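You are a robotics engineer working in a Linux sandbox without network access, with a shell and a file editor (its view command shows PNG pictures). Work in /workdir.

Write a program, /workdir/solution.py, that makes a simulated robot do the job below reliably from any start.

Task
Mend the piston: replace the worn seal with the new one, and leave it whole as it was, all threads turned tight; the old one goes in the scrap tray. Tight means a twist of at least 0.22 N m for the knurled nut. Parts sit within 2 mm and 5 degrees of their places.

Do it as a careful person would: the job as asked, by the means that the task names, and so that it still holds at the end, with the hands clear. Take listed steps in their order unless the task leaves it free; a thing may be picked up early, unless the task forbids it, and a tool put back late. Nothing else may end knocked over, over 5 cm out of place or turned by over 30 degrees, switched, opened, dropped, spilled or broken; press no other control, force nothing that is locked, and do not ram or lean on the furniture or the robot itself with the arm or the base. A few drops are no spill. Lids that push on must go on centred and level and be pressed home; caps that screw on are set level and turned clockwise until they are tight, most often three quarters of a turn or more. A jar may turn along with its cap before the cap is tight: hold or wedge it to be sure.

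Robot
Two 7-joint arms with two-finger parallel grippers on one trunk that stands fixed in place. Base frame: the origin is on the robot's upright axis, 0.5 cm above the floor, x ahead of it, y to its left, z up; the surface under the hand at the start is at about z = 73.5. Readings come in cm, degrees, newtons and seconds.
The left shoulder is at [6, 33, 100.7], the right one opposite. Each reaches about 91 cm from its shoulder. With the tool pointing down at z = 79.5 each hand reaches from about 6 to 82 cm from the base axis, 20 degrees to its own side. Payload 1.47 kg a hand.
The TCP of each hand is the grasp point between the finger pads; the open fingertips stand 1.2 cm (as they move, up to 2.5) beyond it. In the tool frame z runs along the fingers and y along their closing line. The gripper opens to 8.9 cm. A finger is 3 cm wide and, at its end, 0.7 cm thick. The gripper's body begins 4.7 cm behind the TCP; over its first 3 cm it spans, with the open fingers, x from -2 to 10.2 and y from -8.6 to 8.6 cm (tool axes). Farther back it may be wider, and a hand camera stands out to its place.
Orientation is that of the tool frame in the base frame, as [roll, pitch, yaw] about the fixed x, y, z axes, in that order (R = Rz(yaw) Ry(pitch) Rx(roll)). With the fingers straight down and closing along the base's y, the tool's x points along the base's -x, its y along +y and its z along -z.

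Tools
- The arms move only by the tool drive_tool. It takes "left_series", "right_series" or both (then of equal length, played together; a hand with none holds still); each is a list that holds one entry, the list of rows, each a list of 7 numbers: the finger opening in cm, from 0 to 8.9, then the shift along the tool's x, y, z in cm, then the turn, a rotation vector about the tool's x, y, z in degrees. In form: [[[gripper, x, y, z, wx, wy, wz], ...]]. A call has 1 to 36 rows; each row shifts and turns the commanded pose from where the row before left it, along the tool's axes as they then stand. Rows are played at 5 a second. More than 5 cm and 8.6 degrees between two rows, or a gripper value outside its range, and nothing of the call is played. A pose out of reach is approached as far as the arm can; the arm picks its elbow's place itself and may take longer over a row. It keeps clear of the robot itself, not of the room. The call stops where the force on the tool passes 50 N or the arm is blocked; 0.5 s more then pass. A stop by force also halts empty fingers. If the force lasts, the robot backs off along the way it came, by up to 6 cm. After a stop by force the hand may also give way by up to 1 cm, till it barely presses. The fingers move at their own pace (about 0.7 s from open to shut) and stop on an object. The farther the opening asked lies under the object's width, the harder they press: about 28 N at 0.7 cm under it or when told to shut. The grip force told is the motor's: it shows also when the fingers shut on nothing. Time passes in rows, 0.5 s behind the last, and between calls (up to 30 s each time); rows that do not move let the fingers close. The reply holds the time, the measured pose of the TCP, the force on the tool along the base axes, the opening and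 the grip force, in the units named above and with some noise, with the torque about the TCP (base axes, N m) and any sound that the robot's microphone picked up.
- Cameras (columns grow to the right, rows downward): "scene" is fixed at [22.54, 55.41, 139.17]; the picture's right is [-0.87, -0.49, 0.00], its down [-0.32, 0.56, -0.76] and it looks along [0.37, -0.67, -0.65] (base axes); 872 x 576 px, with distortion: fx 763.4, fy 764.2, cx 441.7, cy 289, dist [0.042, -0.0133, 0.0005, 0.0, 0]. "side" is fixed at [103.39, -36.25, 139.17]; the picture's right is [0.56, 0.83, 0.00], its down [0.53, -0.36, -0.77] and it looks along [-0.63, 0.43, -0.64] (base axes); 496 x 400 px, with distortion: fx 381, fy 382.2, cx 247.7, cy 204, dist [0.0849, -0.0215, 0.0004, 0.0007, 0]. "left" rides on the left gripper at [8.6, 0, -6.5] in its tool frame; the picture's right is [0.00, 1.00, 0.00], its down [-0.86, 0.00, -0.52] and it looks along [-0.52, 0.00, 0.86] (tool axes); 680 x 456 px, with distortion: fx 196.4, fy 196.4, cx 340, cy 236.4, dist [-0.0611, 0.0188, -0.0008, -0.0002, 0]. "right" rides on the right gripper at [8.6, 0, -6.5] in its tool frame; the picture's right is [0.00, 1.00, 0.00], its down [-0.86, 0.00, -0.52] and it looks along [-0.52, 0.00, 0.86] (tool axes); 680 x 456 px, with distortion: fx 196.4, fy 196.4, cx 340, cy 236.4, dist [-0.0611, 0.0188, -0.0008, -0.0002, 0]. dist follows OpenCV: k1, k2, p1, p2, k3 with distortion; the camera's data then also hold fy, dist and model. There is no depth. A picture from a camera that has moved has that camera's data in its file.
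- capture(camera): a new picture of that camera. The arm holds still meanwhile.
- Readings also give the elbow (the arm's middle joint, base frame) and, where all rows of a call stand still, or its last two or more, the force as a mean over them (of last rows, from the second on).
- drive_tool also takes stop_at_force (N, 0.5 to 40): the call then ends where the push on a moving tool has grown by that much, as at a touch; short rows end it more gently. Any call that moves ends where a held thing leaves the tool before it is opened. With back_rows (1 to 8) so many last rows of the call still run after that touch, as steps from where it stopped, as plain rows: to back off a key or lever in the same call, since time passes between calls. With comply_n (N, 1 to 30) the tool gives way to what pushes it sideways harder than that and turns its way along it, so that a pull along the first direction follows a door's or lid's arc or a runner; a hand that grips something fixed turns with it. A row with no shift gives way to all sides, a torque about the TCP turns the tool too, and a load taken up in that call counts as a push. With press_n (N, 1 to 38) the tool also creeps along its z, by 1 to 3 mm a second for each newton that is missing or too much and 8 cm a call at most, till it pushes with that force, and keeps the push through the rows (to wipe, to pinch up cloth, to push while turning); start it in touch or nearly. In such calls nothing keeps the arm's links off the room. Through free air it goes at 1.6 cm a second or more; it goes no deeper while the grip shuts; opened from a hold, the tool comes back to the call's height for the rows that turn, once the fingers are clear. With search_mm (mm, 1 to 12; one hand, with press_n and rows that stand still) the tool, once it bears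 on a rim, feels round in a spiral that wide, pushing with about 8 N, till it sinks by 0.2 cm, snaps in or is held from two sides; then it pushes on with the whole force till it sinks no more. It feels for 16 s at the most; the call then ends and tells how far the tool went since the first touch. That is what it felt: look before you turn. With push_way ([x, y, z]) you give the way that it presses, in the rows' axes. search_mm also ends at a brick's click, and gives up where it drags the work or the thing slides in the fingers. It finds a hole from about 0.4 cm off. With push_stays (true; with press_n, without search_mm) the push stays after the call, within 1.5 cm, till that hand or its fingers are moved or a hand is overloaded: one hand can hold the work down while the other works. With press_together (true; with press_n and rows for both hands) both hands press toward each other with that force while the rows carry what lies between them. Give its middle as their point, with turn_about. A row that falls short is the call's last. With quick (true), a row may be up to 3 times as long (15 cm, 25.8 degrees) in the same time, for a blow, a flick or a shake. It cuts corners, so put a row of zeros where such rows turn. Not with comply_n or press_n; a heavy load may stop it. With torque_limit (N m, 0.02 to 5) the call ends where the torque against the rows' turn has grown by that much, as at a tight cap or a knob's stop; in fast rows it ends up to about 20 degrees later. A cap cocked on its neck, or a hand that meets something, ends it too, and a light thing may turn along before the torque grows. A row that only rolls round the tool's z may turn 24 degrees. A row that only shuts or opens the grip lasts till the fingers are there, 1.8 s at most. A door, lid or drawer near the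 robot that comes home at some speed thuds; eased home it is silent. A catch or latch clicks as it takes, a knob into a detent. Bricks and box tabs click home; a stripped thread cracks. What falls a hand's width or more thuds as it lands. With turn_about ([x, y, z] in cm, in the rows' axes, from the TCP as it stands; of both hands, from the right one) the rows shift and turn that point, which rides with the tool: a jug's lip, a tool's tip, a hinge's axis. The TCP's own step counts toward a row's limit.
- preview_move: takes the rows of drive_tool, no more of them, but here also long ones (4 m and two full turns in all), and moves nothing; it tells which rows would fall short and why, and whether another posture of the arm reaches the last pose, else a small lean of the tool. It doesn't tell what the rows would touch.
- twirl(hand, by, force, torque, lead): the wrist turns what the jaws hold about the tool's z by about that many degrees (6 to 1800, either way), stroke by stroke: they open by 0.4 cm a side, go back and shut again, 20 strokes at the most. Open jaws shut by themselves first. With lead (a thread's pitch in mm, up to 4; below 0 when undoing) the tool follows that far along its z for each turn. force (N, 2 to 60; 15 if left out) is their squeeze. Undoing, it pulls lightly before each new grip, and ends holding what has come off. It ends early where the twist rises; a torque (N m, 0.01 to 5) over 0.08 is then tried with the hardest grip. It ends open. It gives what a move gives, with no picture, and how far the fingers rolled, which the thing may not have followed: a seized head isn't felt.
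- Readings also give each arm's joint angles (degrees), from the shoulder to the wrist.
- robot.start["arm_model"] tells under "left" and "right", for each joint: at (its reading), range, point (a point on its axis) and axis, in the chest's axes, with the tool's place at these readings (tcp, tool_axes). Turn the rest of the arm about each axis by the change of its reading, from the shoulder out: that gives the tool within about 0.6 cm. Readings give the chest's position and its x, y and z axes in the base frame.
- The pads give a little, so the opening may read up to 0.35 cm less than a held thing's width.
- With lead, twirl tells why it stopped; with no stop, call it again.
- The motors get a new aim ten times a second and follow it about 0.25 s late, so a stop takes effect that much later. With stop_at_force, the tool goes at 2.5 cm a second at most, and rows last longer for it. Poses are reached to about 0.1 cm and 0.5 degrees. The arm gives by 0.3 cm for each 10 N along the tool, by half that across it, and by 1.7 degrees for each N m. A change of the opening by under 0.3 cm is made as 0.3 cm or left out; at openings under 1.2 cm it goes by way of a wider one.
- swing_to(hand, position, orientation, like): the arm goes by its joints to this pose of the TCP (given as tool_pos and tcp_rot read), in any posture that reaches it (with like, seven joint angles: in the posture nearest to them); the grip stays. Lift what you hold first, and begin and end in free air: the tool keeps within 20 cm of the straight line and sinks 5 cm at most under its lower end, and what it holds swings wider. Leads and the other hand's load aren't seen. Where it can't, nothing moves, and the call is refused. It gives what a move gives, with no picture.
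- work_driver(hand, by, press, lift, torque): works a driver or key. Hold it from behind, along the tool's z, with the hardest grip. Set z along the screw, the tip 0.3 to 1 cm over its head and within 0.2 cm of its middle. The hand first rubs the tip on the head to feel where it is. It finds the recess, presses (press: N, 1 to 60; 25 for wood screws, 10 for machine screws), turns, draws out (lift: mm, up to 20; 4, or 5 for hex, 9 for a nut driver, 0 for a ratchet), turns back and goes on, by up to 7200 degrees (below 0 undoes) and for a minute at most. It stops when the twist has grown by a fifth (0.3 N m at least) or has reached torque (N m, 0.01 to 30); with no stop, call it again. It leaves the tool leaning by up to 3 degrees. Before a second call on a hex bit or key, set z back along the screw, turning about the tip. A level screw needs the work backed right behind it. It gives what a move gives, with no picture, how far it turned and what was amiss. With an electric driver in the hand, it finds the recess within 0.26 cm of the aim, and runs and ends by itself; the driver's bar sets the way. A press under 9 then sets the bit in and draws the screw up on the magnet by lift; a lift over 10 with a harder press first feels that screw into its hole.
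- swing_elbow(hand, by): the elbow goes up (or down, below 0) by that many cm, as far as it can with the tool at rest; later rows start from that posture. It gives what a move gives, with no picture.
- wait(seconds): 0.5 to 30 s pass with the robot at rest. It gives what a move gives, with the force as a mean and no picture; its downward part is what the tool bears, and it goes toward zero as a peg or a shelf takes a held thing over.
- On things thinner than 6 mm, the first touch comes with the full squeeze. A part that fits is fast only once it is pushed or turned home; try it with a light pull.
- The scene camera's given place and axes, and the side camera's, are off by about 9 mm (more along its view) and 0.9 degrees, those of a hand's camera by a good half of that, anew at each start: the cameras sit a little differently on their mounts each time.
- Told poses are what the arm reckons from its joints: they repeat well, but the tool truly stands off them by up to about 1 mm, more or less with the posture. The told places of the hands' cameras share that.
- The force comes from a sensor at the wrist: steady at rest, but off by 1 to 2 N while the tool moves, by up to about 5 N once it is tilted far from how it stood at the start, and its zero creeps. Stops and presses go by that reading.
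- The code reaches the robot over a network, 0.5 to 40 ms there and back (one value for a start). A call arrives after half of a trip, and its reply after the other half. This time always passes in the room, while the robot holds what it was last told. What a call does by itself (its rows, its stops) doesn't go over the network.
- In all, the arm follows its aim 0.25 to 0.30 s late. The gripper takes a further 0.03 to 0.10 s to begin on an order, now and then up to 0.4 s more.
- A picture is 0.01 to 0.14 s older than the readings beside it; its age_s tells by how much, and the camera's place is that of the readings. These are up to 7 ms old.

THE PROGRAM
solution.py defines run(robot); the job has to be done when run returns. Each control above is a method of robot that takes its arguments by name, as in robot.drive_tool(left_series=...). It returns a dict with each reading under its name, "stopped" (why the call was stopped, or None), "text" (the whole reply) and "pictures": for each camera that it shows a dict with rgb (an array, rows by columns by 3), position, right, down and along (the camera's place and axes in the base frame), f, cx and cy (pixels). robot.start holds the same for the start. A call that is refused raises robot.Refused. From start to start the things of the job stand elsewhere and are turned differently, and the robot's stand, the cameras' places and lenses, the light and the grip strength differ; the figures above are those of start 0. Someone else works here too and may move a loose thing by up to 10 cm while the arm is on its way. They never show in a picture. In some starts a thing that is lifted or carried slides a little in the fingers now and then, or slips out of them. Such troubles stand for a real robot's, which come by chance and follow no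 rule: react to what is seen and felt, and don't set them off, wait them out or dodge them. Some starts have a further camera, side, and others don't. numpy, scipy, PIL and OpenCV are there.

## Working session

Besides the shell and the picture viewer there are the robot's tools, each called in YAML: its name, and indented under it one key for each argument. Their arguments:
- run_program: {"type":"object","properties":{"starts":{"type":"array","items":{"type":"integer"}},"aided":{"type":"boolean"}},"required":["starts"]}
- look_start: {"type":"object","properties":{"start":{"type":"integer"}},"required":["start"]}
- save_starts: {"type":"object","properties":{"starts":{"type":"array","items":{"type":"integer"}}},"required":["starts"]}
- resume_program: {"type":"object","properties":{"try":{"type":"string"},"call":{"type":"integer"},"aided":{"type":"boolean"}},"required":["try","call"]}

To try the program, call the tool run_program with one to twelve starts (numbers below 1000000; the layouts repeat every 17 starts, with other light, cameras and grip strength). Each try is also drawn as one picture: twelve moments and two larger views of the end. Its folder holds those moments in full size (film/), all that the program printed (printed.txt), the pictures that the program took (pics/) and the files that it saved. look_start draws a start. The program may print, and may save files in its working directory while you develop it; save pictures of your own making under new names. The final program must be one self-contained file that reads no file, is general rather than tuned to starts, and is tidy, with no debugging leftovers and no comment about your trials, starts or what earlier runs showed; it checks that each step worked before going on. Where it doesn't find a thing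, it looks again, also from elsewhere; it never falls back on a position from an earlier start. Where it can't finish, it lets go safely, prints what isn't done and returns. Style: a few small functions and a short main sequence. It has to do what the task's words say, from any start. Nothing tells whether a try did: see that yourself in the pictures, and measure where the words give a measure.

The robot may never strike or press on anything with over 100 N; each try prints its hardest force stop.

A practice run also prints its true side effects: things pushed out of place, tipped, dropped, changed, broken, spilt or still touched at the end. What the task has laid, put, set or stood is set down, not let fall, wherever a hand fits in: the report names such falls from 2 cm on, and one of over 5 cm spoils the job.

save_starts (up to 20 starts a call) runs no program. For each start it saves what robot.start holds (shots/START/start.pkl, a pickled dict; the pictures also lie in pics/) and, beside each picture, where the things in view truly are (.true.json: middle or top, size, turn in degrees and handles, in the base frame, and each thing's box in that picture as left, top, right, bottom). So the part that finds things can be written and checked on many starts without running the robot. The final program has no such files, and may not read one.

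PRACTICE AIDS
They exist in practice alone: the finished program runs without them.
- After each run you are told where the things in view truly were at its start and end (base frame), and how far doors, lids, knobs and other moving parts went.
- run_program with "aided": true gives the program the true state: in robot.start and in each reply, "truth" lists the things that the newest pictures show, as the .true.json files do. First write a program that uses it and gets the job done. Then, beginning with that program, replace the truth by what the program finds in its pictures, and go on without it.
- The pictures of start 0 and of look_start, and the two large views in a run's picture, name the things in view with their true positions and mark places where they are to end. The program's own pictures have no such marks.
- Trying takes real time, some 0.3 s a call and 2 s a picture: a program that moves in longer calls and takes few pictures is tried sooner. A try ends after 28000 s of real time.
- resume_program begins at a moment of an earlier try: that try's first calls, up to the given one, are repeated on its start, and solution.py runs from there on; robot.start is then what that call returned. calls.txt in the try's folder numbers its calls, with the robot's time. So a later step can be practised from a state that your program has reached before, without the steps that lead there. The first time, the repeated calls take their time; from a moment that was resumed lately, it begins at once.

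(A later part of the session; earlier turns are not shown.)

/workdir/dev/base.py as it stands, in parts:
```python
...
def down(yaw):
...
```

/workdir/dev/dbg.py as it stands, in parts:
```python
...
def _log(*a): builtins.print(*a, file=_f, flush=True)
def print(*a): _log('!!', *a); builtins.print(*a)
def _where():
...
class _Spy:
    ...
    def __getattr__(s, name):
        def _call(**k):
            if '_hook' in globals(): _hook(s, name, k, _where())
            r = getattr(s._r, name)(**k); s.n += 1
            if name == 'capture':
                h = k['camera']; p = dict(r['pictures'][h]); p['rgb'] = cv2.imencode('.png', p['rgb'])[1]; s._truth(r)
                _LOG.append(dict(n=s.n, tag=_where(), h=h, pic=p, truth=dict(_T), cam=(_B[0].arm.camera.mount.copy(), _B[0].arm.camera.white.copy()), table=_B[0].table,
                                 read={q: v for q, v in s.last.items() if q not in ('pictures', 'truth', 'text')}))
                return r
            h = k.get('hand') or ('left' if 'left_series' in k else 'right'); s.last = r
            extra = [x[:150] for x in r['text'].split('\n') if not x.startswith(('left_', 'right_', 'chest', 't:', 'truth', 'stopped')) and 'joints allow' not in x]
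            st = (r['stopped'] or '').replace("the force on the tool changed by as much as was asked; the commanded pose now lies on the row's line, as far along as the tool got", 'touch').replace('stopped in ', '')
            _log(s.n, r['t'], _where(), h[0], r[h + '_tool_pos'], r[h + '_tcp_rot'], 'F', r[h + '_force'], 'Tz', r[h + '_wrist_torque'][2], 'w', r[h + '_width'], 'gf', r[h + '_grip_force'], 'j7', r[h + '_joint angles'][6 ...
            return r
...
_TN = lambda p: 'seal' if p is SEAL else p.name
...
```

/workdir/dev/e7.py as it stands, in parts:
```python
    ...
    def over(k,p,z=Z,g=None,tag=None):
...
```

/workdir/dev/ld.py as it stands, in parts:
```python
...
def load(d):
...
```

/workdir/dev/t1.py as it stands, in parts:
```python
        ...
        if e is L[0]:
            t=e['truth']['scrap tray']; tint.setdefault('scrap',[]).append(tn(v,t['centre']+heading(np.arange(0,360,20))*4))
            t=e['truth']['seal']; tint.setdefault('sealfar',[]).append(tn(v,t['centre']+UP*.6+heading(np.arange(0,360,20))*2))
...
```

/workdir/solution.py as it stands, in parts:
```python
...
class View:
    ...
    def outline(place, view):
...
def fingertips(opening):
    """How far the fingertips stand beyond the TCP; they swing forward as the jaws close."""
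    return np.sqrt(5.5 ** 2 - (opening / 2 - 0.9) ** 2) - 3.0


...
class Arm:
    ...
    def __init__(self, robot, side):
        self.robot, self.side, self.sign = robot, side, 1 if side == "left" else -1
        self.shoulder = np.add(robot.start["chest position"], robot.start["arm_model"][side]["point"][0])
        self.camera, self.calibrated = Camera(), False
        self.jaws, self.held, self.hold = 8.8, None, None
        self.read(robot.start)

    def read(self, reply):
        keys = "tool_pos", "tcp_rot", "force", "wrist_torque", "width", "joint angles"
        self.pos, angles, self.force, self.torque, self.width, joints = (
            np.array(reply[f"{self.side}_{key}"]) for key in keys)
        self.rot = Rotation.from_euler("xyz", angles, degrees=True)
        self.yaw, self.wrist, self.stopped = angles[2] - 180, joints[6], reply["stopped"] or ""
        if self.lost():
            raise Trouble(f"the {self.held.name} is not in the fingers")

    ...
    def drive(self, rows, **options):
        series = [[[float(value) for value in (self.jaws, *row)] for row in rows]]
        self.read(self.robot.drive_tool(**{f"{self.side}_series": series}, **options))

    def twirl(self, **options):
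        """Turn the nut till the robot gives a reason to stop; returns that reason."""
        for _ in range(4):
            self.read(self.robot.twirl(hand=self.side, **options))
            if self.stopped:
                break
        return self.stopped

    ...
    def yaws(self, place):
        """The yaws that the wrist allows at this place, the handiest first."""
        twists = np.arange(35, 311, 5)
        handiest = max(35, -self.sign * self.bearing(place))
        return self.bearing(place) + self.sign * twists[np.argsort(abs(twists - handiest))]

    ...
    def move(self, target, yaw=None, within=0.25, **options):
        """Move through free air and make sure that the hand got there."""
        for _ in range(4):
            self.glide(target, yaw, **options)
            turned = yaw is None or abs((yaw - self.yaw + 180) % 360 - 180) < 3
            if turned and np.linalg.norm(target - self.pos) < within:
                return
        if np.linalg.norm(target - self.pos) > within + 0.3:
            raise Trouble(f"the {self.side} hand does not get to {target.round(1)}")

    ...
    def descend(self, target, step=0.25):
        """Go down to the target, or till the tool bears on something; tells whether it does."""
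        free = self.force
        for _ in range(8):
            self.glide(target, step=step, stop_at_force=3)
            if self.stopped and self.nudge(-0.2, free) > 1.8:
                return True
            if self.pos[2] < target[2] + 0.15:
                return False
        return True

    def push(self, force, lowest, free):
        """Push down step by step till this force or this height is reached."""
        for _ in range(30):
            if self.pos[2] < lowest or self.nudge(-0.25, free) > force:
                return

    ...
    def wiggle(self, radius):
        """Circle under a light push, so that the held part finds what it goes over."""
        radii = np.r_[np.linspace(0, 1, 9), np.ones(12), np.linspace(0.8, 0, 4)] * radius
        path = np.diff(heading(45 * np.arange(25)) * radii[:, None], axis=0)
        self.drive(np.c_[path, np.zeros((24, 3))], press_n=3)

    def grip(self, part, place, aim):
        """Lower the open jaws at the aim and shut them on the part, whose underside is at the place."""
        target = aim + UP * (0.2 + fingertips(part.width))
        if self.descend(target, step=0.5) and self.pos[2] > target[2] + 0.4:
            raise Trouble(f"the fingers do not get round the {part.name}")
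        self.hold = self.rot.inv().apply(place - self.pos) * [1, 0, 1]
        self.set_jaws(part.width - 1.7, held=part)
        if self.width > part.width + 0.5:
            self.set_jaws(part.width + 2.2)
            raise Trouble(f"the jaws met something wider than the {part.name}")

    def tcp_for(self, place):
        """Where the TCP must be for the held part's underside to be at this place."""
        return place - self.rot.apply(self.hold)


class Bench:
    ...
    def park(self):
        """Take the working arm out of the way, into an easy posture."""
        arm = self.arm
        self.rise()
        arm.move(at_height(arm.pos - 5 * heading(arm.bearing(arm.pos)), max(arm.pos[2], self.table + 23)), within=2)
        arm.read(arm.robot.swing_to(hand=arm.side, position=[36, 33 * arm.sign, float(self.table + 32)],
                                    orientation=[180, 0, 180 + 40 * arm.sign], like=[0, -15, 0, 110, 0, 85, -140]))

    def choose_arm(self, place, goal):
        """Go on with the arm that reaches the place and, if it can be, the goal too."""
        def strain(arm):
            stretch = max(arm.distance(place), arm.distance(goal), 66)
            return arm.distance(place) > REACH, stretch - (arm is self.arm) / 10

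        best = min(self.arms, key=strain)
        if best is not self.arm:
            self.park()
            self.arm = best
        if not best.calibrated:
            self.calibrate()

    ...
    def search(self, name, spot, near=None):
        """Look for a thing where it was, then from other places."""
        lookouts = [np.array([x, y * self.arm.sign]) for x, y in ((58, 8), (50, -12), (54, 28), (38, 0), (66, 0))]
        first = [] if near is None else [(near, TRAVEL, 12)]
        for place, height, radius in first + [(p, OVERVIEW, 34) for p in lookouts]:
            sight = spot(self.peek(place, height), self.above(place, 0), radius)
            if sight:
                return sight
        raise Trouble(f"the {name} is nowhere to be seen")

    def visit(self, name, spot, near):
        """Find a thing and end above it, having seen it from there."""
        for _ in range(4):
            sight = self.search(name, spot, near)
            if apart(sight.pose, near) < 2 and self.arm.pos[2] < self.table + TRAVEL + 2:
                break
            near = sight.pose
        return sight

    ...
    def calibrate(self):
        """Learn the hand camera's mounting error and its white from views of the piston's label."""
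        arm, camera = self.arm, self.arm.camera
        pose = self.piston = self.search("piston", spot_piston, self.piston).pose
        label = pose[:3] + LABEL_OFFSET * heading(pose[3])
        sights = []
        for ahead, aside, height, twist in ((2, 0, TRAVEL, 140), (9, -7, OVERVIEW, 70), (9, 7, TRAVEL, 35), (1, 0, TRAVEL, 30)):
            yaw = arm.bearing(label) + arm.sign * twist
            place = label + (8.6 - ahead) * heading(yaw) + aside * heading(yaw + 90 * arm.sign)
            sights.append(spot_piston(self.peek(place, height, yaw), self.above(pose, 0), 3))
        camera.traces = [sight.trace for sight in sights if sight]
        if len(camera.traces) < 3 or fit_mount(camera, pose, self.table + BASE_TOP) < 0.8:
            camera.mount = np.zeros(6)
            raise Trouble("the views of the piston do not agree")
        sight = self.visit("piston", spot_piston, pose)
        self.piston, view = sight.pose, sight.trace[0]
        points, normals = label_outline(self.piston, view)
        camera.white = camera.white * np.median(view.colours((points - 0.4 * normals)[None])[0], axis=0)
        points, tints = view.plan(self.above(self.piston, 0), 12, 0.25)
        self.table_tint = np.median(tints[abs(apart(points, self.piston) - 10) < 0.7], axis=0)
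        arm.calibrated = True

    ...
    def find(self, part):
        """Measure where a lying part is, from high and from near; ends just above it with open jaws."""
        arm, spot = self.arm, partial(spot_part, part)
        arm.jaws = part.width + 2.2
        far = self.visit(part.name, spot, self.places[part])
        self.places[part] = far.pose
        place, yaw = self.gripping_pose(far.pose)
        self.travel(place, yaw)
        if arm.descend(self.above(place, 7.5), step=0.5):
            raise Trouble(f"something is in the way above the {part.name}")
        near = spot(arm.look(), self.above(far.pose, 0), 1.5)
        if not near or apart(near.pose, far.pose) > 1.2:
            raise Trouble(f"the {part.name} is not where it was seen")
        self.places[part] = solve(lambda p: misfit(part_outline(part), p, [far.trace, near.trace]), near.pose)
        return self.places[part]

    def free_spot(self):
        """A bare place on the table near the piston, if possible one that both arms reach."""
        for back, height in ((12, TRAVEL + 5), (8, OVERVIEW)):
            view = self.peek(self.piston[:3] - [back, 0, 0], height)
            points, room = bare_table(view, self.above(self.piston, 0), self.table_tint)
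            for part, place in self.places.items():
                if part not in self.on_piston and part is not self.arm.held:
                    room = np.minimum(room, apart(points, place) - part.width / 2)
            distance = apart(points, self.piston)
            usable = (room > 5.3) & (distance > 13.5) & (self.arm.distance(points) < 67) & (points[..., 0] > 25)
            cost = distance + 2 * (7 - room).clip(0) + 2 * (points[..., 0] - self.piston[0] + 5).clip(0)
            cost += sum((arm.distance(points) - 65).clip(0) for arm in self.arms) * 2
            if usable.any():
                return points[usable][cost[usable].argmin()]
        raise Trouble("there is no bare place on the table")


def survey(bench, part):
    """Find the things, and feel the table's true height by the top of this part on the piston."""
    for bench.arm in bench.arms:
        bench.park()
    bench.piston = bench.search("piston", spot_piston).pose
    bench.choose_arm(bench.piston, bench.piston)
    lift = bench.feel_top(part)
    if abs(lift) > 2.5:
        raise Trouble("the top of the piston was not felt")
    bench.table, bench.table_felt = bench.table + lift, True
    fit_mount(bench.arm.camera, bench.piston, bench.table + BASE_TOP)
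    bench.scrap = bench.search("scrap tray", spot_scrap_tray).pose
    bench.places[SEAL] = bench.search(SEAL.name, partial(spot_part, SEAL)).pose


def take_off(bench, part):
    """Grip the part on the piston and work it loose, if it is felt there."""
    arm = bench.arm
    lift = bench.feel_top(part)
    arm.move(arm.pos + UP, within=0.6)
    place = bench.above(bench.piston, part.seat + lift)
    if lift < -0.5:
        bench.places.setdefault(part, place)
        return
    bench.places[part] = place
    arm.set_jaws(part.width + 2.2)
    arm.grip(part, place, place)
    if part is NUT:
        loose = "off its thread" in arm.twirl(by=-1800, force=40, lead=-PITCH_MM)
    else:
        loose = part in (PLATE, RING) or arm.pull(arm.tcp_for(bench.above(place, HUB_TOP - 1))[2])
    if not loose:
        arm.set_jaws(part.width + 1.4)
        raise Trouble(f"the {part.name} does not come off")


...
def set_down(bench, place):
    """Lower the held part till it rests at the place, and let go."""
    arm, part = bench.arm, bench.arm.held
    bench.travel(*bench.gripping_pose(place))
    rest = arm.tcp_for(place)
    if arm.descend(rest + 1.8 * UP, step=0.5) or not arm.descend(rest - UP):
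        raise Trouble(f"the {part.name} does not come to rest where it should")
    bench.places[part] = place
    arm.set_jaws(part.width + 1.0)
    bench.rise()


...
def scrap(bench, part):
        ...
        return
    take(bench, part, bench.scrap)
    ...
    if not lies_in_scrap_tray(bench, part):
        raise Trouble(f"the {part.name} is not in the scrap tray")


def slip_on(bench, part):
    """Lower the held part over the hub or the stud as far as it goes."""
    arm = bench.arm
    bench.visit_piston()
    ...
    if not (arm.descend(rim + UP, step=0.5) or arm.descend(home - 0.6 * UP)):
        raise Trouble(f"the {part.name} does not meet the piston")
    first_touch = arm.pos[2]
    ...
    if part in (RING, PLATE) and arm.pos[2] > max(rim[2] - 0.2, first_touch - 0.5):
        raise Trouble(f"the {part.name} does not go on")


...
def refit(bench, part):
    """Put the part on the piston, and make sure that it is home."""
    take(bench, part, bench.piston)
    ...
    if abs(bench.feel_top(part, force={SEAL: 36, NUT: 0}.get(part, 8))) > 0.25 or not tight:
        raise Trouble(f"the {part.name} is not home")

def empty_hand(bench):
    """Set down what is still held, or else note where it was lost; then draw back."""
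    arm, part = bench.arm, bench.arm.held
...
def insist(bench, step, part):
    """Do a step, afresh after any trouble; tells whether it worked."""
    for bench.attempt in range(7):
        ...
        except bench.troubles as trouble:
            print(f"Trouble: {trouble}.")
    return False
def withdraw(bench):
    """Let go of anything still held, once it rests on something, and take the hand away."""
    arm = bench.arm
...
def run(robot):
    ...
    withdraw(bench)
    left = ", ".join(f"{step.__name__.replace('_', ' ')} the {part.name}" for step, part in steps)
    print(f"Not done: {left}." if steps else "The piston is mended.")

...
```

```bash
cd /workdir && mkdir -p old && cp dev/vision.py old/vision_v2.py && cp dev/motion.py old/motion_v2.py && cat > dev/vision.py <<'E'
"""Replace the worn seal of the filler piston. Units: cm, degrees, N and N m.

The nut, the end plate and the guide ring are put aside, the worn seal goes to the scrap tray,
and the piston is built up again with the new seal. Places come from the hand cameras and
heights from touch; each step is checked, and done afresh if it did not work.
"""
from collections import namedtuple
from contextlib import suppress
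from functools import partial

import cv2
import numpy as np
from scipy.ndimage import gaussian_filter1d
from scipy.optimize import least_squares
from scipy.spatial.transform import Rotation

# seat: height of the underside above the table when the part is on the piston.
# tint: log(R/G), log(B/G) and log(G)/2 of the top face, relative to white.
# plain: the side wall looks like the top face, so that it belongs to the outline.
Part = namedtuple("Part", "name width bore height seat tint plain")
NUT = Part("knurled nut", 3.2, 0.0, 1.8, 11.2, (0.0, 0.0, -0.83), True)
PLATE = Part("end plate", 4.8, 1.15, 1.0, 10.2, (0.0, 0.0, -0.23), False)
RING = Part("guide ring", 5.1, 2.9, 1.2, 9.0, (0.0, 0.0, 0.0), False)
WORN = Part("worn seal", 5.2, 2.9, 1.2, 7.8, (0.23, -0.3, -0.48), False)
SEAL = Part("new seal", 5.2, 2.9, 1.2, 7.8, (-0.62, 0.62, -0.4), True)

# The piston stands on a blue square base with a white label; the scrap tray is red.
BASE_HALF, BASE_TOP, BASE_TINT = 6.5, 2.0, (-0.23, 0.36, -0.46)
LABEL_HALF, LABEL_OFFSET = np.array([1.3, 5.5]), 4.6
HUB_TOP, STUD_TOP, STACK_RADIUS, PITCH_MM = 9.9, 11.9, 2.6, 1.5
SCRAP_RADIUS, SCRAP_HEIGHT, SCRAP_REDNESS, TRAY_FLOOR = 7.5, 3.0, 0.45, 0.4

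TWIST_NEEDED, TWIST_AIM = 0.28, 0.35  # at the wrist, with a margin over the 0.22 asked for
PULL_LIMIT = 21.5                     # just under the weight of the piston and its base
TABLE_GUESS = 74.3                    # serves until the table's height has been felt
TRAVEL, OVERVIEW = 16.5, 29.0         # heights of the TCP above the table
REACH, LEAN_REACH = 69.8, 78.0        # from the shoulder, with the tool upright and leaning
HAND_LENGTH = 20.0                    # from the wrist to the TCP
UP = np.array([0.0, 0.0, 1.0])

Sight = namedtuple("Sight", "pose trace agreement")
Trace = namedtuple("Trace", "view pixels normals")


class Trouble(Exception):
    """A step did not work."""


def apart(a, b):
    """Level distance."""
    return np.linalg.norm(a[..., :2] - b[..., :2], axis=-1)


def at_height(place, z):
    return np.array([place[0], place[1], z])


def heading(degrees):
    """Level unit vector(s) at this angle from the base's x."""
    angle = np.radians(degrees)
    return np.stack([np.cos(angle), np.sin(angle), 0 * angle], axis=-1)


# ---------------------------------------------------------------- seeing

class Camera:
    """What is learnt about a hand camera: its mounting error and its white."""

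    def __init__(self):
        self.mount = np.zeros(6)
        self.white = np.full(3, 180.0)
        self.traces = []


class View:
    """One picture of a hand camera."""

    def __init__(self, picture, camera):
        self.picture, self.camera = picture, camera
        self.axes = np.array([picture[k] for k in ("right", "down", "along")])
        rows = len(picture["rgb"]) * 2 // 3  # the last third shows the gripper
        self.rgb = cv2.GaussianBlur(picture["rgb"][:rows].astype("f4"), (0, 0), 0.7)

    def project(self, points):
        p, mount = self.picture, self.camera.mount
        turn = Rotation.from_rotvec(mount[3:], degrees=True).as_matrix()
        local = ((points - p["position"]) @ self.axes.T - mount[:3]) @ turn
        x, y = (local[..., i] / np.maximum(local[..., 2], 1) for i in (0, 1))
        k1, k2, p1, p2, k3 = p["dist"]
        r = x * x + y * y
        gain = 1 + r * (k1 + r * (k2 + r * k3))
        u = p["cx"] + p["f"] * (x * gain + 2 * p1 * x * y + p2 * (r + 2 * x * x))
        v = p["cy"] + p["fy"] * (y * gain + p1 * (r + 2 * y * y) + 2 * p2 * x * y)
        return np.stack([u, v], axis=-1).clip(-999, 1999)

    def colours(self, points):
        """Colours at a 2-D array of points, relative to white; black outside the picture."""
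        rgb = cv2.remap(self.rgb, self.project(points).astype("f4"), None, cv2.INTER_CUBIC)
        return np.maximum(rgb, 4) / self.camera.white

    def tints(self, points):
        r, g, b = np.log(self.colours(points)).transpose(2, 0, 1)
        return np.dstack([r - g, b - g, g / 2])

    def plan(self, centre, radius, step):
        """A level grid of points round the centre, and the tint seen at each."""
        points = centre + np.mgrid[-radius:radius:step, -radius:radius:step, :1].T[0]
        return points, self.tints(points)


def likeness(tints, tint, spread=0.3):
    return np.exp(-((tints - tint) ** 2).sum(-1) / (2 * spread ** 2))


def is_bare(tints, table_tint):
    """Where nothing but the table is seen, in light or in shade."""
    return (abs(cv2.GaussianBlur(tints, (0, 0), 1) - table_tint) < (0.13, 0.16, 0.4)).all(-1)


def mean_under(image, kernel):
    """The image's mean under the kernel, for every place of the kernel."""
    return cv2.filter2D(image, -1, kernel / abs(kernel).sum(), borderType=cv2.BORDER_CONSTANT)


def offsets(radius, step):
    """A kernel's grid, as complex numbers x + iy."""
    line = np.arange(-int(radius / step), int(radius / step) + 1) * step
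    return line + 1j * line[:, None]


def peak(points, scores):
    return scores.max(), points.reshape(-1, 3)[scores.argmax()]


def match_piston(view, centre, radius):
    """Best score and rough pose (middle of the base's top, bearing of the label)."""
    points, tints = view.plan(centre, radius + 9, 0.25)
    blue = likeness(tints, BASE_TINT)
    white = likeness(tints, 0) - blue
    found = []
    for bearing in range(0, 360, 5):
        grid = offsets(11, 0.25) * np.exp(-1j * np.radians(bearing))
        square = np.maximum(abs(grid.real), abs(grid.imag))
        label = (abs(grid.real - LABEL_OFFSET) < LABEL_HALF[0]) & (abs(grid.imag) < LABEL_HALF[1])
        base = mean_under(blue, (square < BASE_HALF) & (abs(grid) > 3) & ~label)
        around = mean_under(blue, abs(square - BASE_HALF - 1) < 0.6)
        score, place = peak(points, (base - around).clip(0) * mean_under(white, label))
        found.append((score, np.append(place, bearing)))
    return max(found, key=lambda match: match[0])


def match_part(view, part, centre, radius):
    """Best score and rough place (middle of the underside) of a part at the centre's height."""
    lift = UP * part.height * (0.5 if part is NUT else 1)
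    points, tints = view.plan(centre + lift, radius + 3, 0.125)
    dy, dx = np.gradient(tints, axis=(0, 1))
    edges = ((dx + 1j * dy) ** 2).sum(-1)  # squared, so that an edge's sign does not count
    edges /= abs(edges) + 0.02 ** 2
    grid = offsets(3, 0.125)
    rims = [(abs(abs(grid) - size / 2) < 0.2) * np.exp(2j * np.angle(grid))
            for size in (part.width, part.bore) if size]
    roundness = np.min([mean_under(edges.real, rim.real) + mean_under(edges.imag, rim.imag)
                        for rim in rims], axis=0)
    face = (abs(grid) > part.bore / 2 + 0.2) & (abs(grid) < part.width / 2 - 0.2)
    return peak(points - lift, roundness * mean_under(likeness(tints, part.tint, 0.2), face))


def label_outline(pose, view):
    """Points on the label's edge and their outward normals."""
    long, short = np.linspace(-0.9, 0.9, 16), np.linspace(-0.7, 0.7, 8)
    rim = np.r_[np.c_[np.ones(16), long], np.c_[short, np.ones(8)]]
    rim = np.r_[rim, -rim]
    axes = heading(pose[3] + np.array([0, 90]))
    return pose[:3] + (rim * LABEL_HALF + [LABEL_OFFSET, 0]) @ axes, np.trunc(rim) @ axes


def part_outline(part, place, view):
    """Points on the part's edges, as this view shows them, and their outward normals."""
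    normals = heading(np.arange(0, 360, 7.5))
    top = place + UP * part.height
    points = top + normals * part.width / 2
    if part.plain:
        points[((view.picture["position"] - points) * normals).sum(1) > 0, 2] = place[2]
    if part.bore:
        inner = normals[::int(part.width / part.bore)]
        return np.r_[points, top + inner * part.bore / 2], np.r_[normals, -inner]
    return points, normals


def snap(view, outline, pose, slack):
    """For each point of the outline, the pixel and the normal of the strongest edge near it."""
    points, normals = outline(pose, view)
    steps = np.arange(-slack - 0.1, slack + 0.11, 0.02)
    rays = points[:, None] + steps[:, None] * normals[:, None]
    slope = np.linalg.norm(gaussian_filter1d(view.colours(rays), 3, axis=1, order=1), axis=2)
    edge = rays[np.arange(len(rays)), slope[:, 5:-5].argmax(1) + 5]
    pixels = view.project(edge)
    along = view.project(edge + 0.01 * np.cross(UP, normals)) - pixels
    along /= np.linalg.norm(along, axis=1, keepdims=True) + 1e-9
    return Trace(view, pixels, along[:, ::-1] * [1, -1])


def misfit(outline, traces, pose):
    """Pixels from the outline to the traced edges, less the even spread that blur gives."""
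    gaps = np.concatenate([((view.project(outline(pose, view)[0]) - pixels) * normals).sum(1)
                           for view, pixels, normals in traces])
    return gaps - gaps.clip(-0.8, 0.8).mean() * 0.8


def solve(errors, start):
    return least_squares(errors, start, loss="cauchy", f_scale=0.4, max_nfev=30).x


def follow(view, outline, pose, slack):
    """Refine a rough pose on one view; the agreement is the share of edge points that fit."""
    height = pose[2]
    for slack in (slack, 0.3, 0.25):
        trace = snap(view, outline, pose, slack)
        pose = solve(lambda p: np.append(misfit(outline, [trace], p), (p[2] - height) / 2), pose)
    return Sight(pose, trace, np.mean(abs(misfit(outline, [trace], pose)) < 0.7))


def fit_mount(camera, pose, height):
    """Set the mounting error so that the camera's traces of the label, at this height, agree."""
    def errors(values):
        camera.mount = values[3:]
        gaps = misfit(label_outline, camera.traces, np.insert(values[:3], 2, height))
        return np.append(gaps, 0.2 * camera.mount)

    rough = least_squares(errors, np.append(pose[[0, 1, 3]], camera.mount), loss="soft_l1").x
    return np.mean(abs(errors(solve(errors, rough))) < 0.7)


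def spot_piston(view, centre, radius):
    """The piston as seen near a point of the table, or None."""
    score, pose = match_piston(view, centre + UP * BASE_TOP, radius)
    if score < 0.15:
        return None
    sight = follow(view, label_outline, pose, 0.45)
    return sight if sight.agreement > 0.7 and abs(sight.pose[2] - pose[2]) < 4 else None


def spot_part(part, view, centre, radius):
    """The part as seen lying near a point of the table, on a tray or on the base, or None."""
    matches = [match_part(view, part, centre + UP * z, radius) for z in (0.2, 1.1, BASE_TOP)]
    score, place = max(matches, key=lambda match: match[0])
    if score < 0.65:
        return None
    sight = follow(view, partial(part_outline, part), place, (part.width - part.bore) / 4)
    return sight if sight.agreement > 0.3 and abs(sight.pose[2] - place[2]) < 4 else None


def spot_scrap_tray(view, centre, radius):
    """The middle of the scrap tray's floor as seen near a point of the table, or None."""
    lift = UP * SCRAP_HEIGHT * 0.8
    points, tints = view.plan(centre + lift, radius + SCRAP_RADIUS, 0.25)
    disc = abs(offsets(SCRAP_RADIUS, 0.25)) < SCRAP_RADIUS
    red = (tints[..., 0] > SCRAP_REDNESS).astype(float)
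    score, place = peak(points - lift + UP * TRAY_FLOOR, mean_under(red, disc))
    return Sight(place, None, score) if score > 0.5 else None
E
cat > dev/motion.py <<'E'


# ---------------------------------------------------------------- moving and feeling

def fingertips(opening):
    """How far the fingertips stand beyond the TCP; they swing forward as the jaws close."""
    return np.sqrt(5.5 ** 2 - (opening / 2 - 0.9) ** 2) - 3.0


class Arm:
    """One arm, pointing down. Its yaw is the way that its camera looks."""

    def __init__(self, robot, side):
        self.robot, self.side, self.sign = robot, side, 1 if side == "left" else -1
        self.shoulder = np.add(robot.start["chest position"],
                               robot.start["arm_model"][side]["point"][0])
        self.camera, self.calibrated = Camera(), False
        self.jaws = 8.8
        self.held = self.hold = None  # the part, and the middle of its underside in tool axes
        self.read(robot.start)

    def read(self, reply):
        keys = "tool_pos", "tcp_rot", "force", "wrist_torque", "width", "joint angles"
        self.pos, angles, self.force, self.torque, self.width, joints = (
            np.array(reply[f"{self.side}_{key}"]) for key in keys)
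        self.rot = Rotation.from_euler("xyz", angles, degrees=True)
        self.yaw, self.wrist, self.stopped = angles[2] - 180, joints[6], reply["stopped"] or ""
        if self.lost():
            raise Trouble(f"the {self.held.name} is not in the fingers")

    def lost(self):
        return self.held is not None and self.width < self.held.width - 1.2

    def drive(self, rows, **options):
        series = [[[float(value) for value in (self.jaws, *row)] for row in rows]]
        self.read(self.robot.drive_tool(**{f"{self.side}_series": series}, **options))

    def twirl(self, **options):
        """Turn the nut till the robot gives a reason to stop; returns that reason."""
        for _ in range(4):
            self.read(self.robot.twirl(hand=self.side, **options))
            if self.stopped:
                break
        return self.stopped

    def look(self):
        return View(self.robot.capture(camera=self.side)["pictures"][self.side], self.camera)

    def set_jaws(self, opening, held=None):
        self.jaws, self.held = opening, held
        self.drive(np.zeros((3, 6)))

    def distance(self, place):
        return apart(place, self.shoulder)

    def bearing(self, place):
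        return np.degrees(np.arctan2(*(place[:2] - self.shoulder[:2])[::-1]))

    def yaws(self, place):
        """The yaws that the wrist allows at this place, the handiest first."""
        twists = np.arange(35, 311, 5) if self.distance(place) < REACH + 1 else np.array([180])
        handiest = max(35, -self.sign * self.bearing(place))
        return self.bearing(place) + self.sign * twists[np.argsort(abs(twists - handiest))]

    def attitude(self, place, yaw):
        """The tool's orientation: upright, but leaning outward where the arm is too short."""
        lean = np.arcsin(np.clip((self.distance(place) - REACH) / HAND_LENGTH, 0, 0.5))
        upright = Rotation.from_euler("xyz", [180, 0, 180 + yaw], degrees=True)
        return Rotation.from_rotvec(lean * heading(self.bearing(place) - 90)) * upright

    def turn_to(self, target, yaw):
        """The turn to this yaw at the target, the way round that stays in the wrist's range."""
        turn = (yaw - self.yaw + 180) % 360 - 180
        wrist = self.wrist + self.sign * (turn - self.bearing(target) + self.bearing(self.pos))
        return turn - 360 * self.sign * np.sign(wrist) * (abs(wrist) > 180)

    def glide(self, target, yaw=None, step=4.0, **options):
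        """One straight move; given a yaw, the tool also turns into its attitude for that."""
        if max(self.distance(self.pos), self.distance(target)) > REACH:
            step = min(step, 1.0)
        turn = 0 if yaw is None else self.turn_to(target, yaw)
        count = int(max(np.linalg.norm(target - self.pos) / step, abs(turn) / 7.5)) + 1
        shift, turn = (target - self.pos) / count, turn / count
        rows, rot = [], self.rot
        for i in range(1, min(count, 34) + 1):
            then = rot if yaw is None else self.attitude(self.pos + i * shift, self.yaw + i * turn)
            rows.append([*rot.inv().apply(shift), *(rot.inv() * then).as_rotvec(degrees=True)])
            rot = then
        self.drive(rows + [np.zeros(6)] * 2, **options)

    def move(self, target, yaw=None, within=0.25, **options):
        """Move through free air and make sure that the hand got there."""
        for _ in range(4):
            self.glide(target, yaw, **options)
            turned = yaw is None or abs((yaw - self.yaw + 180) % 360 - 180) < 3
            if turned and np.linalg.norm(target - self.pos) < within:
                return
        if np.linalg.norm(target - self.pos) > within + 0.3:
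            raise Trouble(f"the {self.side} hand does not get to {target.round(1)}")

    def nudge(self, rise, free):
        """A small step up or down that yields sideways; returns the push (a pull is below 0)."""
        shift = at_height(0.025 * (self.force - free), rise)
        self.drive([[*self.rot.inv().apply(shift) / 2, 0, 0, 0]] * 2)
        return self.force[2] - free[2]

    def descend(self, target, step=0.5):
        """Go down to the target, or till the tool bears on something; tells whether it does."""
        free = self.force
        for _ in range(8):
            self.glide(target, step=step, stop_at_force=3)
            if self.stopped and self.nudge(-0.2, free) > 1.8:
                return True
            if self.pos[2] < target[2] + 0.15:
                return False
        return True

    def push(self, force, lowest, free):
        """Push down step by step till this force or this height is reached."""
        for _ in range(30):
            if self.pos[2] < lowest or self.nudge(-0.25, free) > force:
                return

    def pull(self, clear):
        """Pull up step by step to this height; tells whether what is held came free."""
        free = self.force
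        for _ in range(30):
            pull = -self.nudge(0.25, free)
            if pull > PULL_LIMIT or (pull < 2 and self.pos[2] > clear):
                break
        return pull < 2

    def wiggle(self, radius):
        """Circle under a light push, so that the held part finds what it goes over."""
        radii = np.r_[np.linspace(0, 1, 9), np.ones(12), np.linspace(0.8, 0, 4)] * radius
        path = np.diff(heading(45 * np.arange(25)) * radii[:, None], axis=0)
        self.drive(np.c_[path, np.zeros((24, 3))], press_n=3)

    def grip(self, part, place, aim):
        """Lower the open jaws at the aim and shut them on the part that lies at the place."""
        along = self.rot.apply(UP)
        target = aim - along * fingertips(part.width) + UP * (0.2 + 1.4 * apart(along, UP))
        if self.descend(target) and self.pos[2] > target[2] + 0.4:
            raise Trouble(f"the fingers do not get round the {part.name}")
        self.hold = self.rot.inv().apply(place - self.pos) * [1, 0, 1]
        self.set_jaws(part.width - 1.7, held=part)
        if self.width > part.width + 0.5:
            self.set_jaws(part.width + 2.2)
            raise Trouble(f"the jaws met something wider than the {part.name}")

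    def tcp_for(self, place):
        """Where the TCP must be for the held part's underside to be at this place."""
        return place - self.rot.apply(self.hold)


class Bench:
    """The two arms, of which one works at a time, and where the things are."""

    def __init__(self, robot):
        self.arms = [Arm(robot, "left"), Arm(robot, "right")]
        self.arm = self.arms[0]
        self.table, self.table_felt, self.table_tint = TABLE_GUESS, False, None
        self.piston = self.scrap = None
        self.places = {}
        self.on_piston = {NUT, PLATE, RING, WORN}  # what is, or may be, on the piston
        self.attempt, self.troubles = 0, (Trouble, robot.Refused)

    def above(self, place, height):
        return at_height(place, self.table + height)

    def rise(self):
        arm = self.arm
        if arm.pos[2] < self.table + TRAVEL - 0.7:
            arm.move(self.above(arm.pos, TRAVEL), within=0.6, step=0.5, stop_at_force=15)

    def travel(self, place, yaw=None):
        """Go above the place; the tool leans out only on the arm's own side."""
        arm = self.arm
        if arm.distance(place) > (LEAN_REACH if place[1] * arm.sign > -2 else REACH):
            raise Trouble(f"{place[:2].round(1)} is out of the {arm.side} arm's reach")
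        self.rise()
        arm.move(self.above(place, TRAVEL), arm.yaws(place)[0] if yaw is None else yaw)

    def park(self):
        """Take the working arm out of the way, into an easy posture."""
        arm = self.arm
        self.rise()
        back = arm.pos - 5 * heading(arm.bearing(arm.pos))
        arm.move(at_height(back, max(back[2], self.table + 23)), within=2)
        arm.read(arm.robot.swing_to(
            hand=arm.side, position=[36, 33 * arm.sign, float(self.table + 32)],
            orientation=[180, 0, 180 + 40 * arm.sign], like=[0, -15, 0, 110, 0, 85, -140]))

    def choose_arm(self, place, goal):
        """Go on with the arm that reaches the place and, if it can be, the goal too."""
        def strain(arm):
            stretch = max(arm.distance(place), arm.distance(goal), 66)
            return max(arm.distance(place), REACH), stretch - (arm is self.arm) / 10

        best = min(self.arms, key=strain)
        if best is not self.arm:
            self.park()
            self.arm = best
        if not best.calibrated:
            self.calibrate()

    def peek(self, place, height=TRAVEL, yaw=None):
        """A view from above the place, or from as near to it as the upright hand gets."""
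        arm = self.arm
        excess = max(0, arm.distance(place) - REACH + 0.3 + 0.45 * (height - TRAVEL))
        stand = self.above(place, height) - excess * heading(arm.bearing(place))
        self.rise()
        arm.move(stand, arm.yaws(place)[0] if yaw is None else yaw, within=1)
        return arm.look()

    def search(self, name, spot, near=None):
        """Look for a thing where it was, then from other places."""
        lookouts = [(np.array([x, y * self.arm.sign]), OVERVIEW, 34)
                    for x, y in ((58, 8), (50, -12), (54, 28), (38, 0), (70, 0))]
        for place, height, radius in ([] if near is None else [(near, TRAVEL, 12)]) + lookouts:
            sight = spot(self.peek(place, height), self.above(place, 0), radius)
            if sight:
                return sight
        raise Trouble(f"the {name} is nowhere to be seen")

    def visit(self, name, spot, near):
        """Find a thing and end above it, having seen it from there."""
        for _ in range(4):
            sight = self.search(name, spot, near)
            if apart(sight.pose, near) < 2 and self.arm.pos[2] < self.table + TRAVEL + 2:
                break
            near = sight.pose
        return sight

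    def visit_piston(self):
        sight = self.visit("piston", spot_piston, self.piston)
        self.piston = sight.pose
        return sight.trace.view

    def visit_scrap_tray(self):
        self.scrap = self.visit("scrap tray", spot_scrap_tray, self.scrap).pose

    def calibrate(self):
        """Learn the hand camera's mounting error from four views of the piston's label."""
        arm, camera = self.arm, self.arm.camera
        pose = self.piston = self.search("piston", spot_piston, self.piston).pose
        label = pose[:3] + LABEL_OFFSET * heading(pose[3])
        sights = []
        for beyond, aside, height, twist in ((6.6, 0, TRAVEL, 140), (-0.4, -7, OVERVIEW, 70),
                                             (-0.4, 7, TRAVEL, 35), (7.6, 0, TRAVEL, 30)):
            yaw = arm.bearing(label) + arm.sign * twist
            place = label + beyond * heading(yaw) + aside * heading(yaw + 90 * arm.sign)
            sights.append(spot_piston(self.peek(place, height, yaw), self.above(pose, 0), 3))
        camera.traces = [sight.trace for sight in sights if sight]
        if len(camera.traces) < 3 or fit_mount(camera, pose, self.table + BASE_TOP) < 0.8:
            camera.mount = np.zeros(6)
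            raise Trouble("the views of the piston do not agree")
        self.learn_colours(self.visit_piston())
        arm.calibrated = True

    def learn_colours(self, view):
        """Take the camera's white from the label, and the table's tint from round the base."""
        points, normals = label_outline(self.piston, view)
        view.camera.white *= np.median(view.colours((points - 0.4 * normals)[None])[0], axis=0)
        points, tints = view.plan(self.above(self.piston, 0), 12, 0.25)
        self.table_tint = np.median(tints[abs(apart(points, self.piston) - 10) < 0.7], axis=0)

    def feel_top(self, part, force=0):
        """Touch the piston's top and push with up to this force; gives the part's height
        over its seat, which is well below 0 if the part is not there."""
        arm = self.arm
        arm.jaws = 1.6 if part is NUT else 3.5
        self.visit_piston()
        self.travel(self.piston)
        home = self.above(self.piston, part.seat + part.height + fingertips(arm.jaws))
        free = arm.force
        if arm.descend(home - UP * (0.8 if self.table_felt else 3), step=0.3) and force:
            arm.push(force, home[2] + 0.15, free)
        return arm.pos[2] - home[2]

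    def beside_piston(self, place):
        """The place, shifted out a little where the hand would else brush the piston."""
        distance = apart(place, self.piston)
        away = (place - at_height(self.piston, place[2])) / distance
        return place + away * np.clip(2 * STACK_RADIUS - distance, 0, 1.2)

    def hover(self, place, view=None):
        """Go above a place, turned so that the hand will clear the piston and, given a view,
        so that the fingers will come down on bare table."""
        yaws = np.roll(self.arm.yaws(place), -12 * (self.attempt // 2))
        ahead, aside = (heading(yaws + turn) @ (self.piston[:3] - place) for turn in (0, 90))
        gaps = np.max([ahead - 2, -ahead - 11, abs(aside) - 9], axis=0) - STACK_RADIUS
        scores = np.minimum(gaps, 2)
        if view:
            sides = np.r_[65:116:5, -115:-64:5]
            fingers = heading(yaws[:, None] + sides) * (self.arm.jaws / 2 + 0.8)
            bare = is_bare(view.tints(self.above(place, 0) + fingers), self.table_tint)
            scores += 4 * bare.mean(1).clip(0.6, 0.95)
        self.travel(place, yaws[scores.argmax()])

    def pick_up(self, part):
        """Find a lying part and grip it; tells whether it is held level and by its middle."""
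        arm, spot = self.arm, partial(spot_part, part)
        arm.jaws = part.width + 2.2
        far = self.visit(part.name, spot, self.places[part])
        place = self.places[part] = far.pose
        self.hover(self.beside_piston(place), far.trace.view)
        if arm.descend(self.above(arm.pos, 7.5)):
            raise Trouble(f"something is in the way above the {part.name}")
        near = spot(arm.look(), self.above(place, 0), 1.5)
        confirmed = near and apart(near.pose, place) < 1.2
        if confirmed:
            errors = partial(misfit, partial(part_outline, part), [far.trace, near.trace])
            place = solve(errors, near.pose)
        elif self.attempt < 2:
            raise Trouble(f"the {part.name} is not where it was seen")
        arm.grip(part, place, self.beside_piston(place))
        level = place[2] < self.table + TRAY_FLOOR + 0.35 and arm.distance(place) < REACH
        return confirmed and level and abs(arm.hold[0]) < 0.3

    def free_spot(self):
        """A bare place on the table near the piston, if possible one that both arms reach."""
        for back, height in ((12, TRAVEL + 5), (8, OVERVIEW)):
            view = self.peek(self.piston[:3] - [back, 0, 0], height)
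            points, tints = view.plan(self.above(self.piston, 0), 32, 0.25)
            bare = np.pad(is_bare(tints, self.table_tint)[1:-1, 1:-1], 1)
            room = 0.25 * cv2.distanceTransform(bare.astype("u1"), cv2.DIST_L2, 5)
            for part in self.places.keys() - self.on_piston - {self.arm.held}:
                room = np.minimum(room, apart(points, self.places[part]) - part.width / 2)
            distance, x = apart(points, self.piston), points[..., 0]
            usable = (room > 5.3) & (distance > 13.5) & (self.arm.distance(points) < 67) & (x > 25)
            cost = distance / 2 + (7 - room).clip(0) + (x - self.piston[0] + 5).clip(0)
            cost += sum((arm.distance(points) - 65).clip(0) for arm in self.arms)
            if usable.any():
                return points[usable][cost[usable].argmin()]
        raise Trouble("there is no bare place on the table")


# ---------------------------------------------------------------- the job

def survey(bench, part):
    """Find the things, and feel the table's true height by this topmost part of the piston."""
    for arm in bench.arms:
        bench.arm = arm
        bench.park()
    bench.piston = bench.search("piston", spot_piston).pose
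    bench.choose_arm(bench.piston, bench.piston)
    lift = bench.feel_top(part)
    if abs(lift) > 2.5:
        raise Trouble("the top of the piston was not felt")
    bench.table, bench.table_felt = bench.table + lift, True
    fit_mount(bench.arm.camera, bench.piston, bench.table + BASE_TOP)
    bench.scrap = bench.search("scrap tray", spot_scrap_tray).pose
    bench.places[SEAL] = bench.search(SEAL.name, partial(spot_part, SEAL)).pose


def take_off(bench, part):
    """Grip the part on the piston and work it loose, if it is felt there."""
    arm = bench.arm
    lift = bench.feel_top(part)
    arm.move(arm.pos + UP, within=0.6)
    place = bench.above(bench.piston, part.seat + lift)
    bench.places.setdefault(part, place)
    if lift < -0.5:
        return
    arm.set_jaws(part.width + 2.2)
    arm.grip(part, place, place)
    if part is NUT:
        loose = "off its thread" in arm.twirl(by=-1800, force=40, lead=-PITCH_MM)
    else:
        loose = part in (PLATE, RING) or arm.pull(arm.tcp_for(bench.above(place, HUB_TOP - 1))[2])
    if not loose:
        arm.set_jaws(part.width + 1.4)
        raise Trouble(f"the {part.name} does not come off")


def take(bench, part, goal):
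    """Lift the part from the piston or from wherever it lies, by an arm that suits the goal;
    tells whether it is held squarely."""
    square = True
    if part in bench.on_piston:
        bench.choose_arm(bench.piston, goal)
        take_off(bench, part)
    if not bench.arm.held:
        bench.choose_arm(bench.places[part], goal)
        square = bench.pick_up(part)
    bench.on_piston.discard(part)
    bench.rise()
    return square


def set_down(bench, place):
    """Lower the held part till it rests at the place, and let go."""
    arm, part = bench.arm, bench.arm.held
    bench.hover(place)
    rest = arm.tcp_for(place)
    if arm.descend(rest + 1.8 * UP) or not arm.descend(rest - UP, step=0.25):
        raise Trouble(f"the {part.name} does not come to rest where it should")
    bench.places[part] = place
    arm.set_jaws(part.width + 1.0)
    bench.rise()


def put_aside(bench, part):
    bench.choose_arm(bench.piston, bench.piston)
    spot = bench.free_spot()
    take(bench, part, spot)
    set_down(bench, spot)


def lies_in_scrap_tray(bench, part):
    bench.visit_scrap_tray()
    bench.places[part] = bench.search(part.name, partial(spot_part, part), bench.scrap).pose
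    return apart(bench.places[part], bench.scrap) < 5


def scrap(bench, part):
    """Lay the part in the scrap tray, by way of the table and the other hand if it is far."""
    if bench.attempt > 2 and part not in bench.on_piston and lies_in_scrap_tray(bench, part):
        return
    take(bench, part, bench.scrap)
    if bench.arm.distance(bench.scrap) > REACH:
        set_down(bench, bench.free_spot())
        take(bench, part, bench.scrap)
    bench.visit_scrap_tray()
    set_down(bench, bench.scrap)
    if not lies_in_scrap_tray(bench, part):
        raise Trouble(f"the {part.name} is not in the scrap tray")


def slip_on(bench, part):
    """Lower the held part over the hub or the stud as far as it goes."""
    arm = bench.arm
    bench.visit_piston()
    rim = arm.tcp_for(bench.above(bench.piston, STUD_TOP if part in (NUT, PLATE) else HUB_TOP))
    home = arm.tcp_for(bench.above(bench.piston, part.seat))
    bench.travel(home)
    free = arm.force
    if not (arm.descend(rim + UP) or arm.descend(home - 0.6 * UP, step=0.25)):
        raise Trouble(f"the {part.name} does not meet the piston")
    first_touch = arm.pos[2]
    if first_touch > home[2] + 0.25:
        arm.wiggle(min(0.25 + 0.04 * bench.attempt, 0.5))
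        arm.push(23 if part is SEAL else 2, home[2] - 0.4, free)
    if part in (RING, PLATE) and arm.pos[2] > max(rim[2] - 0.2, first_touch - 0.5):
        raise Trouble(f"the {part.name} does not go on")


def tighten(arm):
    """Run the held nut down its thread and twist it firmly; tells whether it took the twist."""
    arm.twirl(by=1800, force=30, lead=PITCH_MM, torque=TWIST_NEEDED + 0.04)
    arm.set_jaws(NUT.width + 1.8)
    arm.drive([[0, 0, 0, 0, 0, -15]] * 3)
    arm.set_jaws(0, held=NUT)
    twists = [0]
    while len(twists) < 13 and twists[-1] < TWIST_AIM:
        arm.drive([[0, 0, 0, 0, 0, 1.25]] * 2)
        twists.append(arm.torque[2])
    print(f"The nut took a twist of {max(twists):.2f} N m.")
    return max(twists) > TWIST_NEEDED


def refit(bench, part):
    """Put the part on the piston, and make sure that it is home."""
    if not take(bench, part, bench.piston) or bench.arm.distance(bench.piston) > REACH:
        set_down(bench, bench.free_spot())
        take(bench, part, bench.piston)
    slip_on(bench, part)
    bench.on_piston.add(part)
    tight = part is not NUT or tighten(bench.arm)
    bench.arm.set_jaws(part.width + 1.4)
    bench.rise()
    if abs(bench.feel_top(part, force={SEAL: 36, NUT: 0}.get(part, 8))) > 0.25 or not tight:
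        raise Trouble(f"the {part.name} is not home")


def empty_hand(bench):
    """Set down what is still held, or else note where it was lost; then draw back."""
    arm, part = bench.arm, bench.arm.held
    if arm.lost():
        if apart(arm.pos, bench.piston) < 12:
            bench.on_piston.add(part)
        bench.places[part] = arm.pos
        arm.set_jaws(part.width + 1.4)
    elif part:
        bench.on_piston.discard(part)
        set_down(bench, bench.free_spot())
    bench.rise()


def insist(bench, step, part):
    """Do a step, afresh after any trouble; tells whether it worked."""
    for attempt in range(9):
        bench.attempt = attempt
        try:
            empty_hand(bench)
            step(bench, part)
            return True
        except bench.troubles as trouble:
            print(f"Trouble: {trouble}.")
    return False


def withdraw(bench):
    """Let go of anything still held, once it rests on something, and take the hand away."""
    arm = bench.arm
    with suppress(*bench.troubles):
        empty_hand(bench)
    with suppress(*bench.troubles):
        if arm.held:
            arm.held = None
            arm.descend(bench.above(arm.pos, 2))
            arm.set_jaws(7)
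        bench.park()


def run(robot):
    bench = Bench(robot)
    steps = [(survey, NUT), (put_aside, NUT), (put_aside, PLATE), (put_aside, RING), (scrap, WORN),
             (refit, SEAL), (refit, RING), (refit, PLATE), (refit, NUT)]
    while steps and insist(bench, *steps[0]):
        steps.pop(0)
    withdraw(bench)
    left = ", ".join(f"{step.__name__.replace('_', ' ')} the {part.name}" for step, part in steps)
    print(f"Not done: {left}." if steps else "The piston is mended.")
E
cat dev/vision.py dev/motion.py > tmp/s.py && python -m py_compile tmp/s.py && awk 'length>100' tmp/s.py; wc -l tmp/s.py; python - <<'E'
import pickle,glob,numpy as np
s=pickle.load(open(glob.glob('/workdir/shots/*/start.pkl')[0],'rb'))
m=s['arm_model']['left']; P=np.array(m['point']); print(P, m['tcp'], np.round(m['axis'],2))
E
```

```text
785 tmp/s.py
[[ 6.   33.    0.  ]
 [ 6.   33.    0.  ]
 [ 1.19 39.   28.27]
 [ 5.74 36.71 29.53]
 [36.68 20.1  29.69]
 [36.68 20.1  29.69]
 [43.29 16.35 19.99]] [43.29, 16.34, 5.01] [[ 0.    0.   -1.  ]
 [ 0.78  0.63  0.  ]
 [ 0.16 -0.2  -0.96]
 [ 0.47  0.88 -0.11]
 [-0.85  0.48  0.22]
 [ 0.49  0.87 -0.  ]
 [ 0.    0.    1.  ]]
```

```bash
cd /workdir && sed -i 's/^HAND_LENGTH = 20.0                    # from the wrist to the TCP/HAND_LENGTH = 23.0                    # from the wrist to the TCP, less a margin/' dev/vision.py && cat > dev/inj.py <<'E'


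# ---- recovery test: the harness itself lets go somewhere on the way, or lays the part at an awkward place ----
_done = set(); _mv = Arm.move; _busy = []
def _move(a, target, yaw=None, *r, **k):
    b = _B[0]
    if not hasattr(_move, 'rng'): _move.rng = np.random.default_rng(int(abs(a.robot.start['left_tool_pos'][0] * 1000 + a.robot.start['right_tool_pos'][1] * 100)) + _SEED)
    rng = _move.rng
    key = (a.held and a.held.name, _where().split('/')[0])
    if not a.held or _busy or key in _done or key[1] not in ('put_aside', 'scrap', 'refit') or apart(target, a.pos) < 6 or a.held.name in _SKIP: return _mv(a, target, yaw, *r, **k)
    _done.add(key); _busy.append(1); part, j = a.held, a.jaws
    try:
        if _MODE == 'far':
            p = b.above(b.piston[:3] + [rng.uniform(10.5, 13), rng.uniform(-2, 2), 0], 0); p[1] = abs(p[1]) * a.sign
            _log('!! LAY', key, p, a.distance(p)); set_down(b, p)
        else:
            far = target if apart(target, b.piston) > 3 else a.pos
            d = apart(far, b.piston); rr = rng.uniform(0, min(d, 13))
            p = b.piston[:3] + (far - b.piston[:3]) * rr / d
            _log('!! INJECT', key, round(rr, 1))
            _mv(a, at_height(p, a.pos[2]), None)
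            a.set_jaws(part.width + 1.2); a.drive(np.zeros((6, 6)))
        a.look(); _log('!! fell to', _T[_TN(part)], round(apart(np.array(_T[_TN(part)][0]), b.piston), 1), 'h', round(_T[_TN(part)][0][2] - b.table, 1))
    finally: _busy.clear()
    a.set_jaws(j, held=part)
Arm.move = _move
E
(cat dev/vision.py dev/motion.py dev/dbg.py dev/inj.py; echo "_MODE='far'; _SEED=0; _SKIP=()") > solution.py
```

```text
(no output)
```

run_program:
  starts: [23]
  aided: true

```text
start 23: the program ran to its end; ended at 1351 s after 515 calls; force stops 0; side effects: none; picture: runs/017_start23/film.png
truly, at the start (base frame, cm): filler piston middle [60.6, 0.6, 80.6], turned -88.0 degrees; seal middle [44.8, -21.6, 75.7], turned -93.0 degrees; guide ring middle [60.6, 0.6, 84.3], turned -88.0 degrees; end plate middle [60.6, 0.6, 85.4], turned -88.0 degrees; knurled nut middle [60.6, 0.6, 86.8], turned -88.0 degrees; worn seal middle [60.6, 0.6, 83.1], turned -88.0 degrees; scrap tray top [56.7, 20.5, 75.1], turned -131.0 degrees; scrap tray middle [56.7, 20.5, 76.2], turned -131.0 degrees; service tray middle [44.8, -21.6, 75.3], turned -93.0 degrees
truly, at the end (base frame, cm): filler piston middle [60.6, 0.6, 80.6], turned -88.0 degrees; seal middle [60.6, 0.6, 83.1], turned -79.0 degrees; guide ring middle [60.6, 0.6, 84.3], turned -83.0 degrees; end plate middle [60.6, 0.6, 85.4], turned -86.0 degrees; knurled nut middle [60.6, 0.6, 86.8], turned -115.0 degrees; worn seal middle [56.2, 20.6, 75.7], turned -72.0 degrees; scrap tray top [56.7, 20.5, 75.1], turned -131.0 degrees; service tray middle [44.8, -21.6, 75.3], turned -93.0 degrees; scrap tray middle [56.7, 20.5, 76.2], turned -131.0 degrees
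Trouble: the knurled nut is not in the fingers.
Trouble: the end plate is not in the fingers.
Trouble: the guide ring is not in the fingers.
Trouble: the worn seal is not in the fingers.
Trouble: the new seal is not in the fingers.
Trouble: the guide ring is not in the fingers.
Trouble: the end plate is not in the fingers.
Trouble: the knurled nut is not in the fingers.
The nut took a twist of 0.38 N m.
The piston is mended.
```

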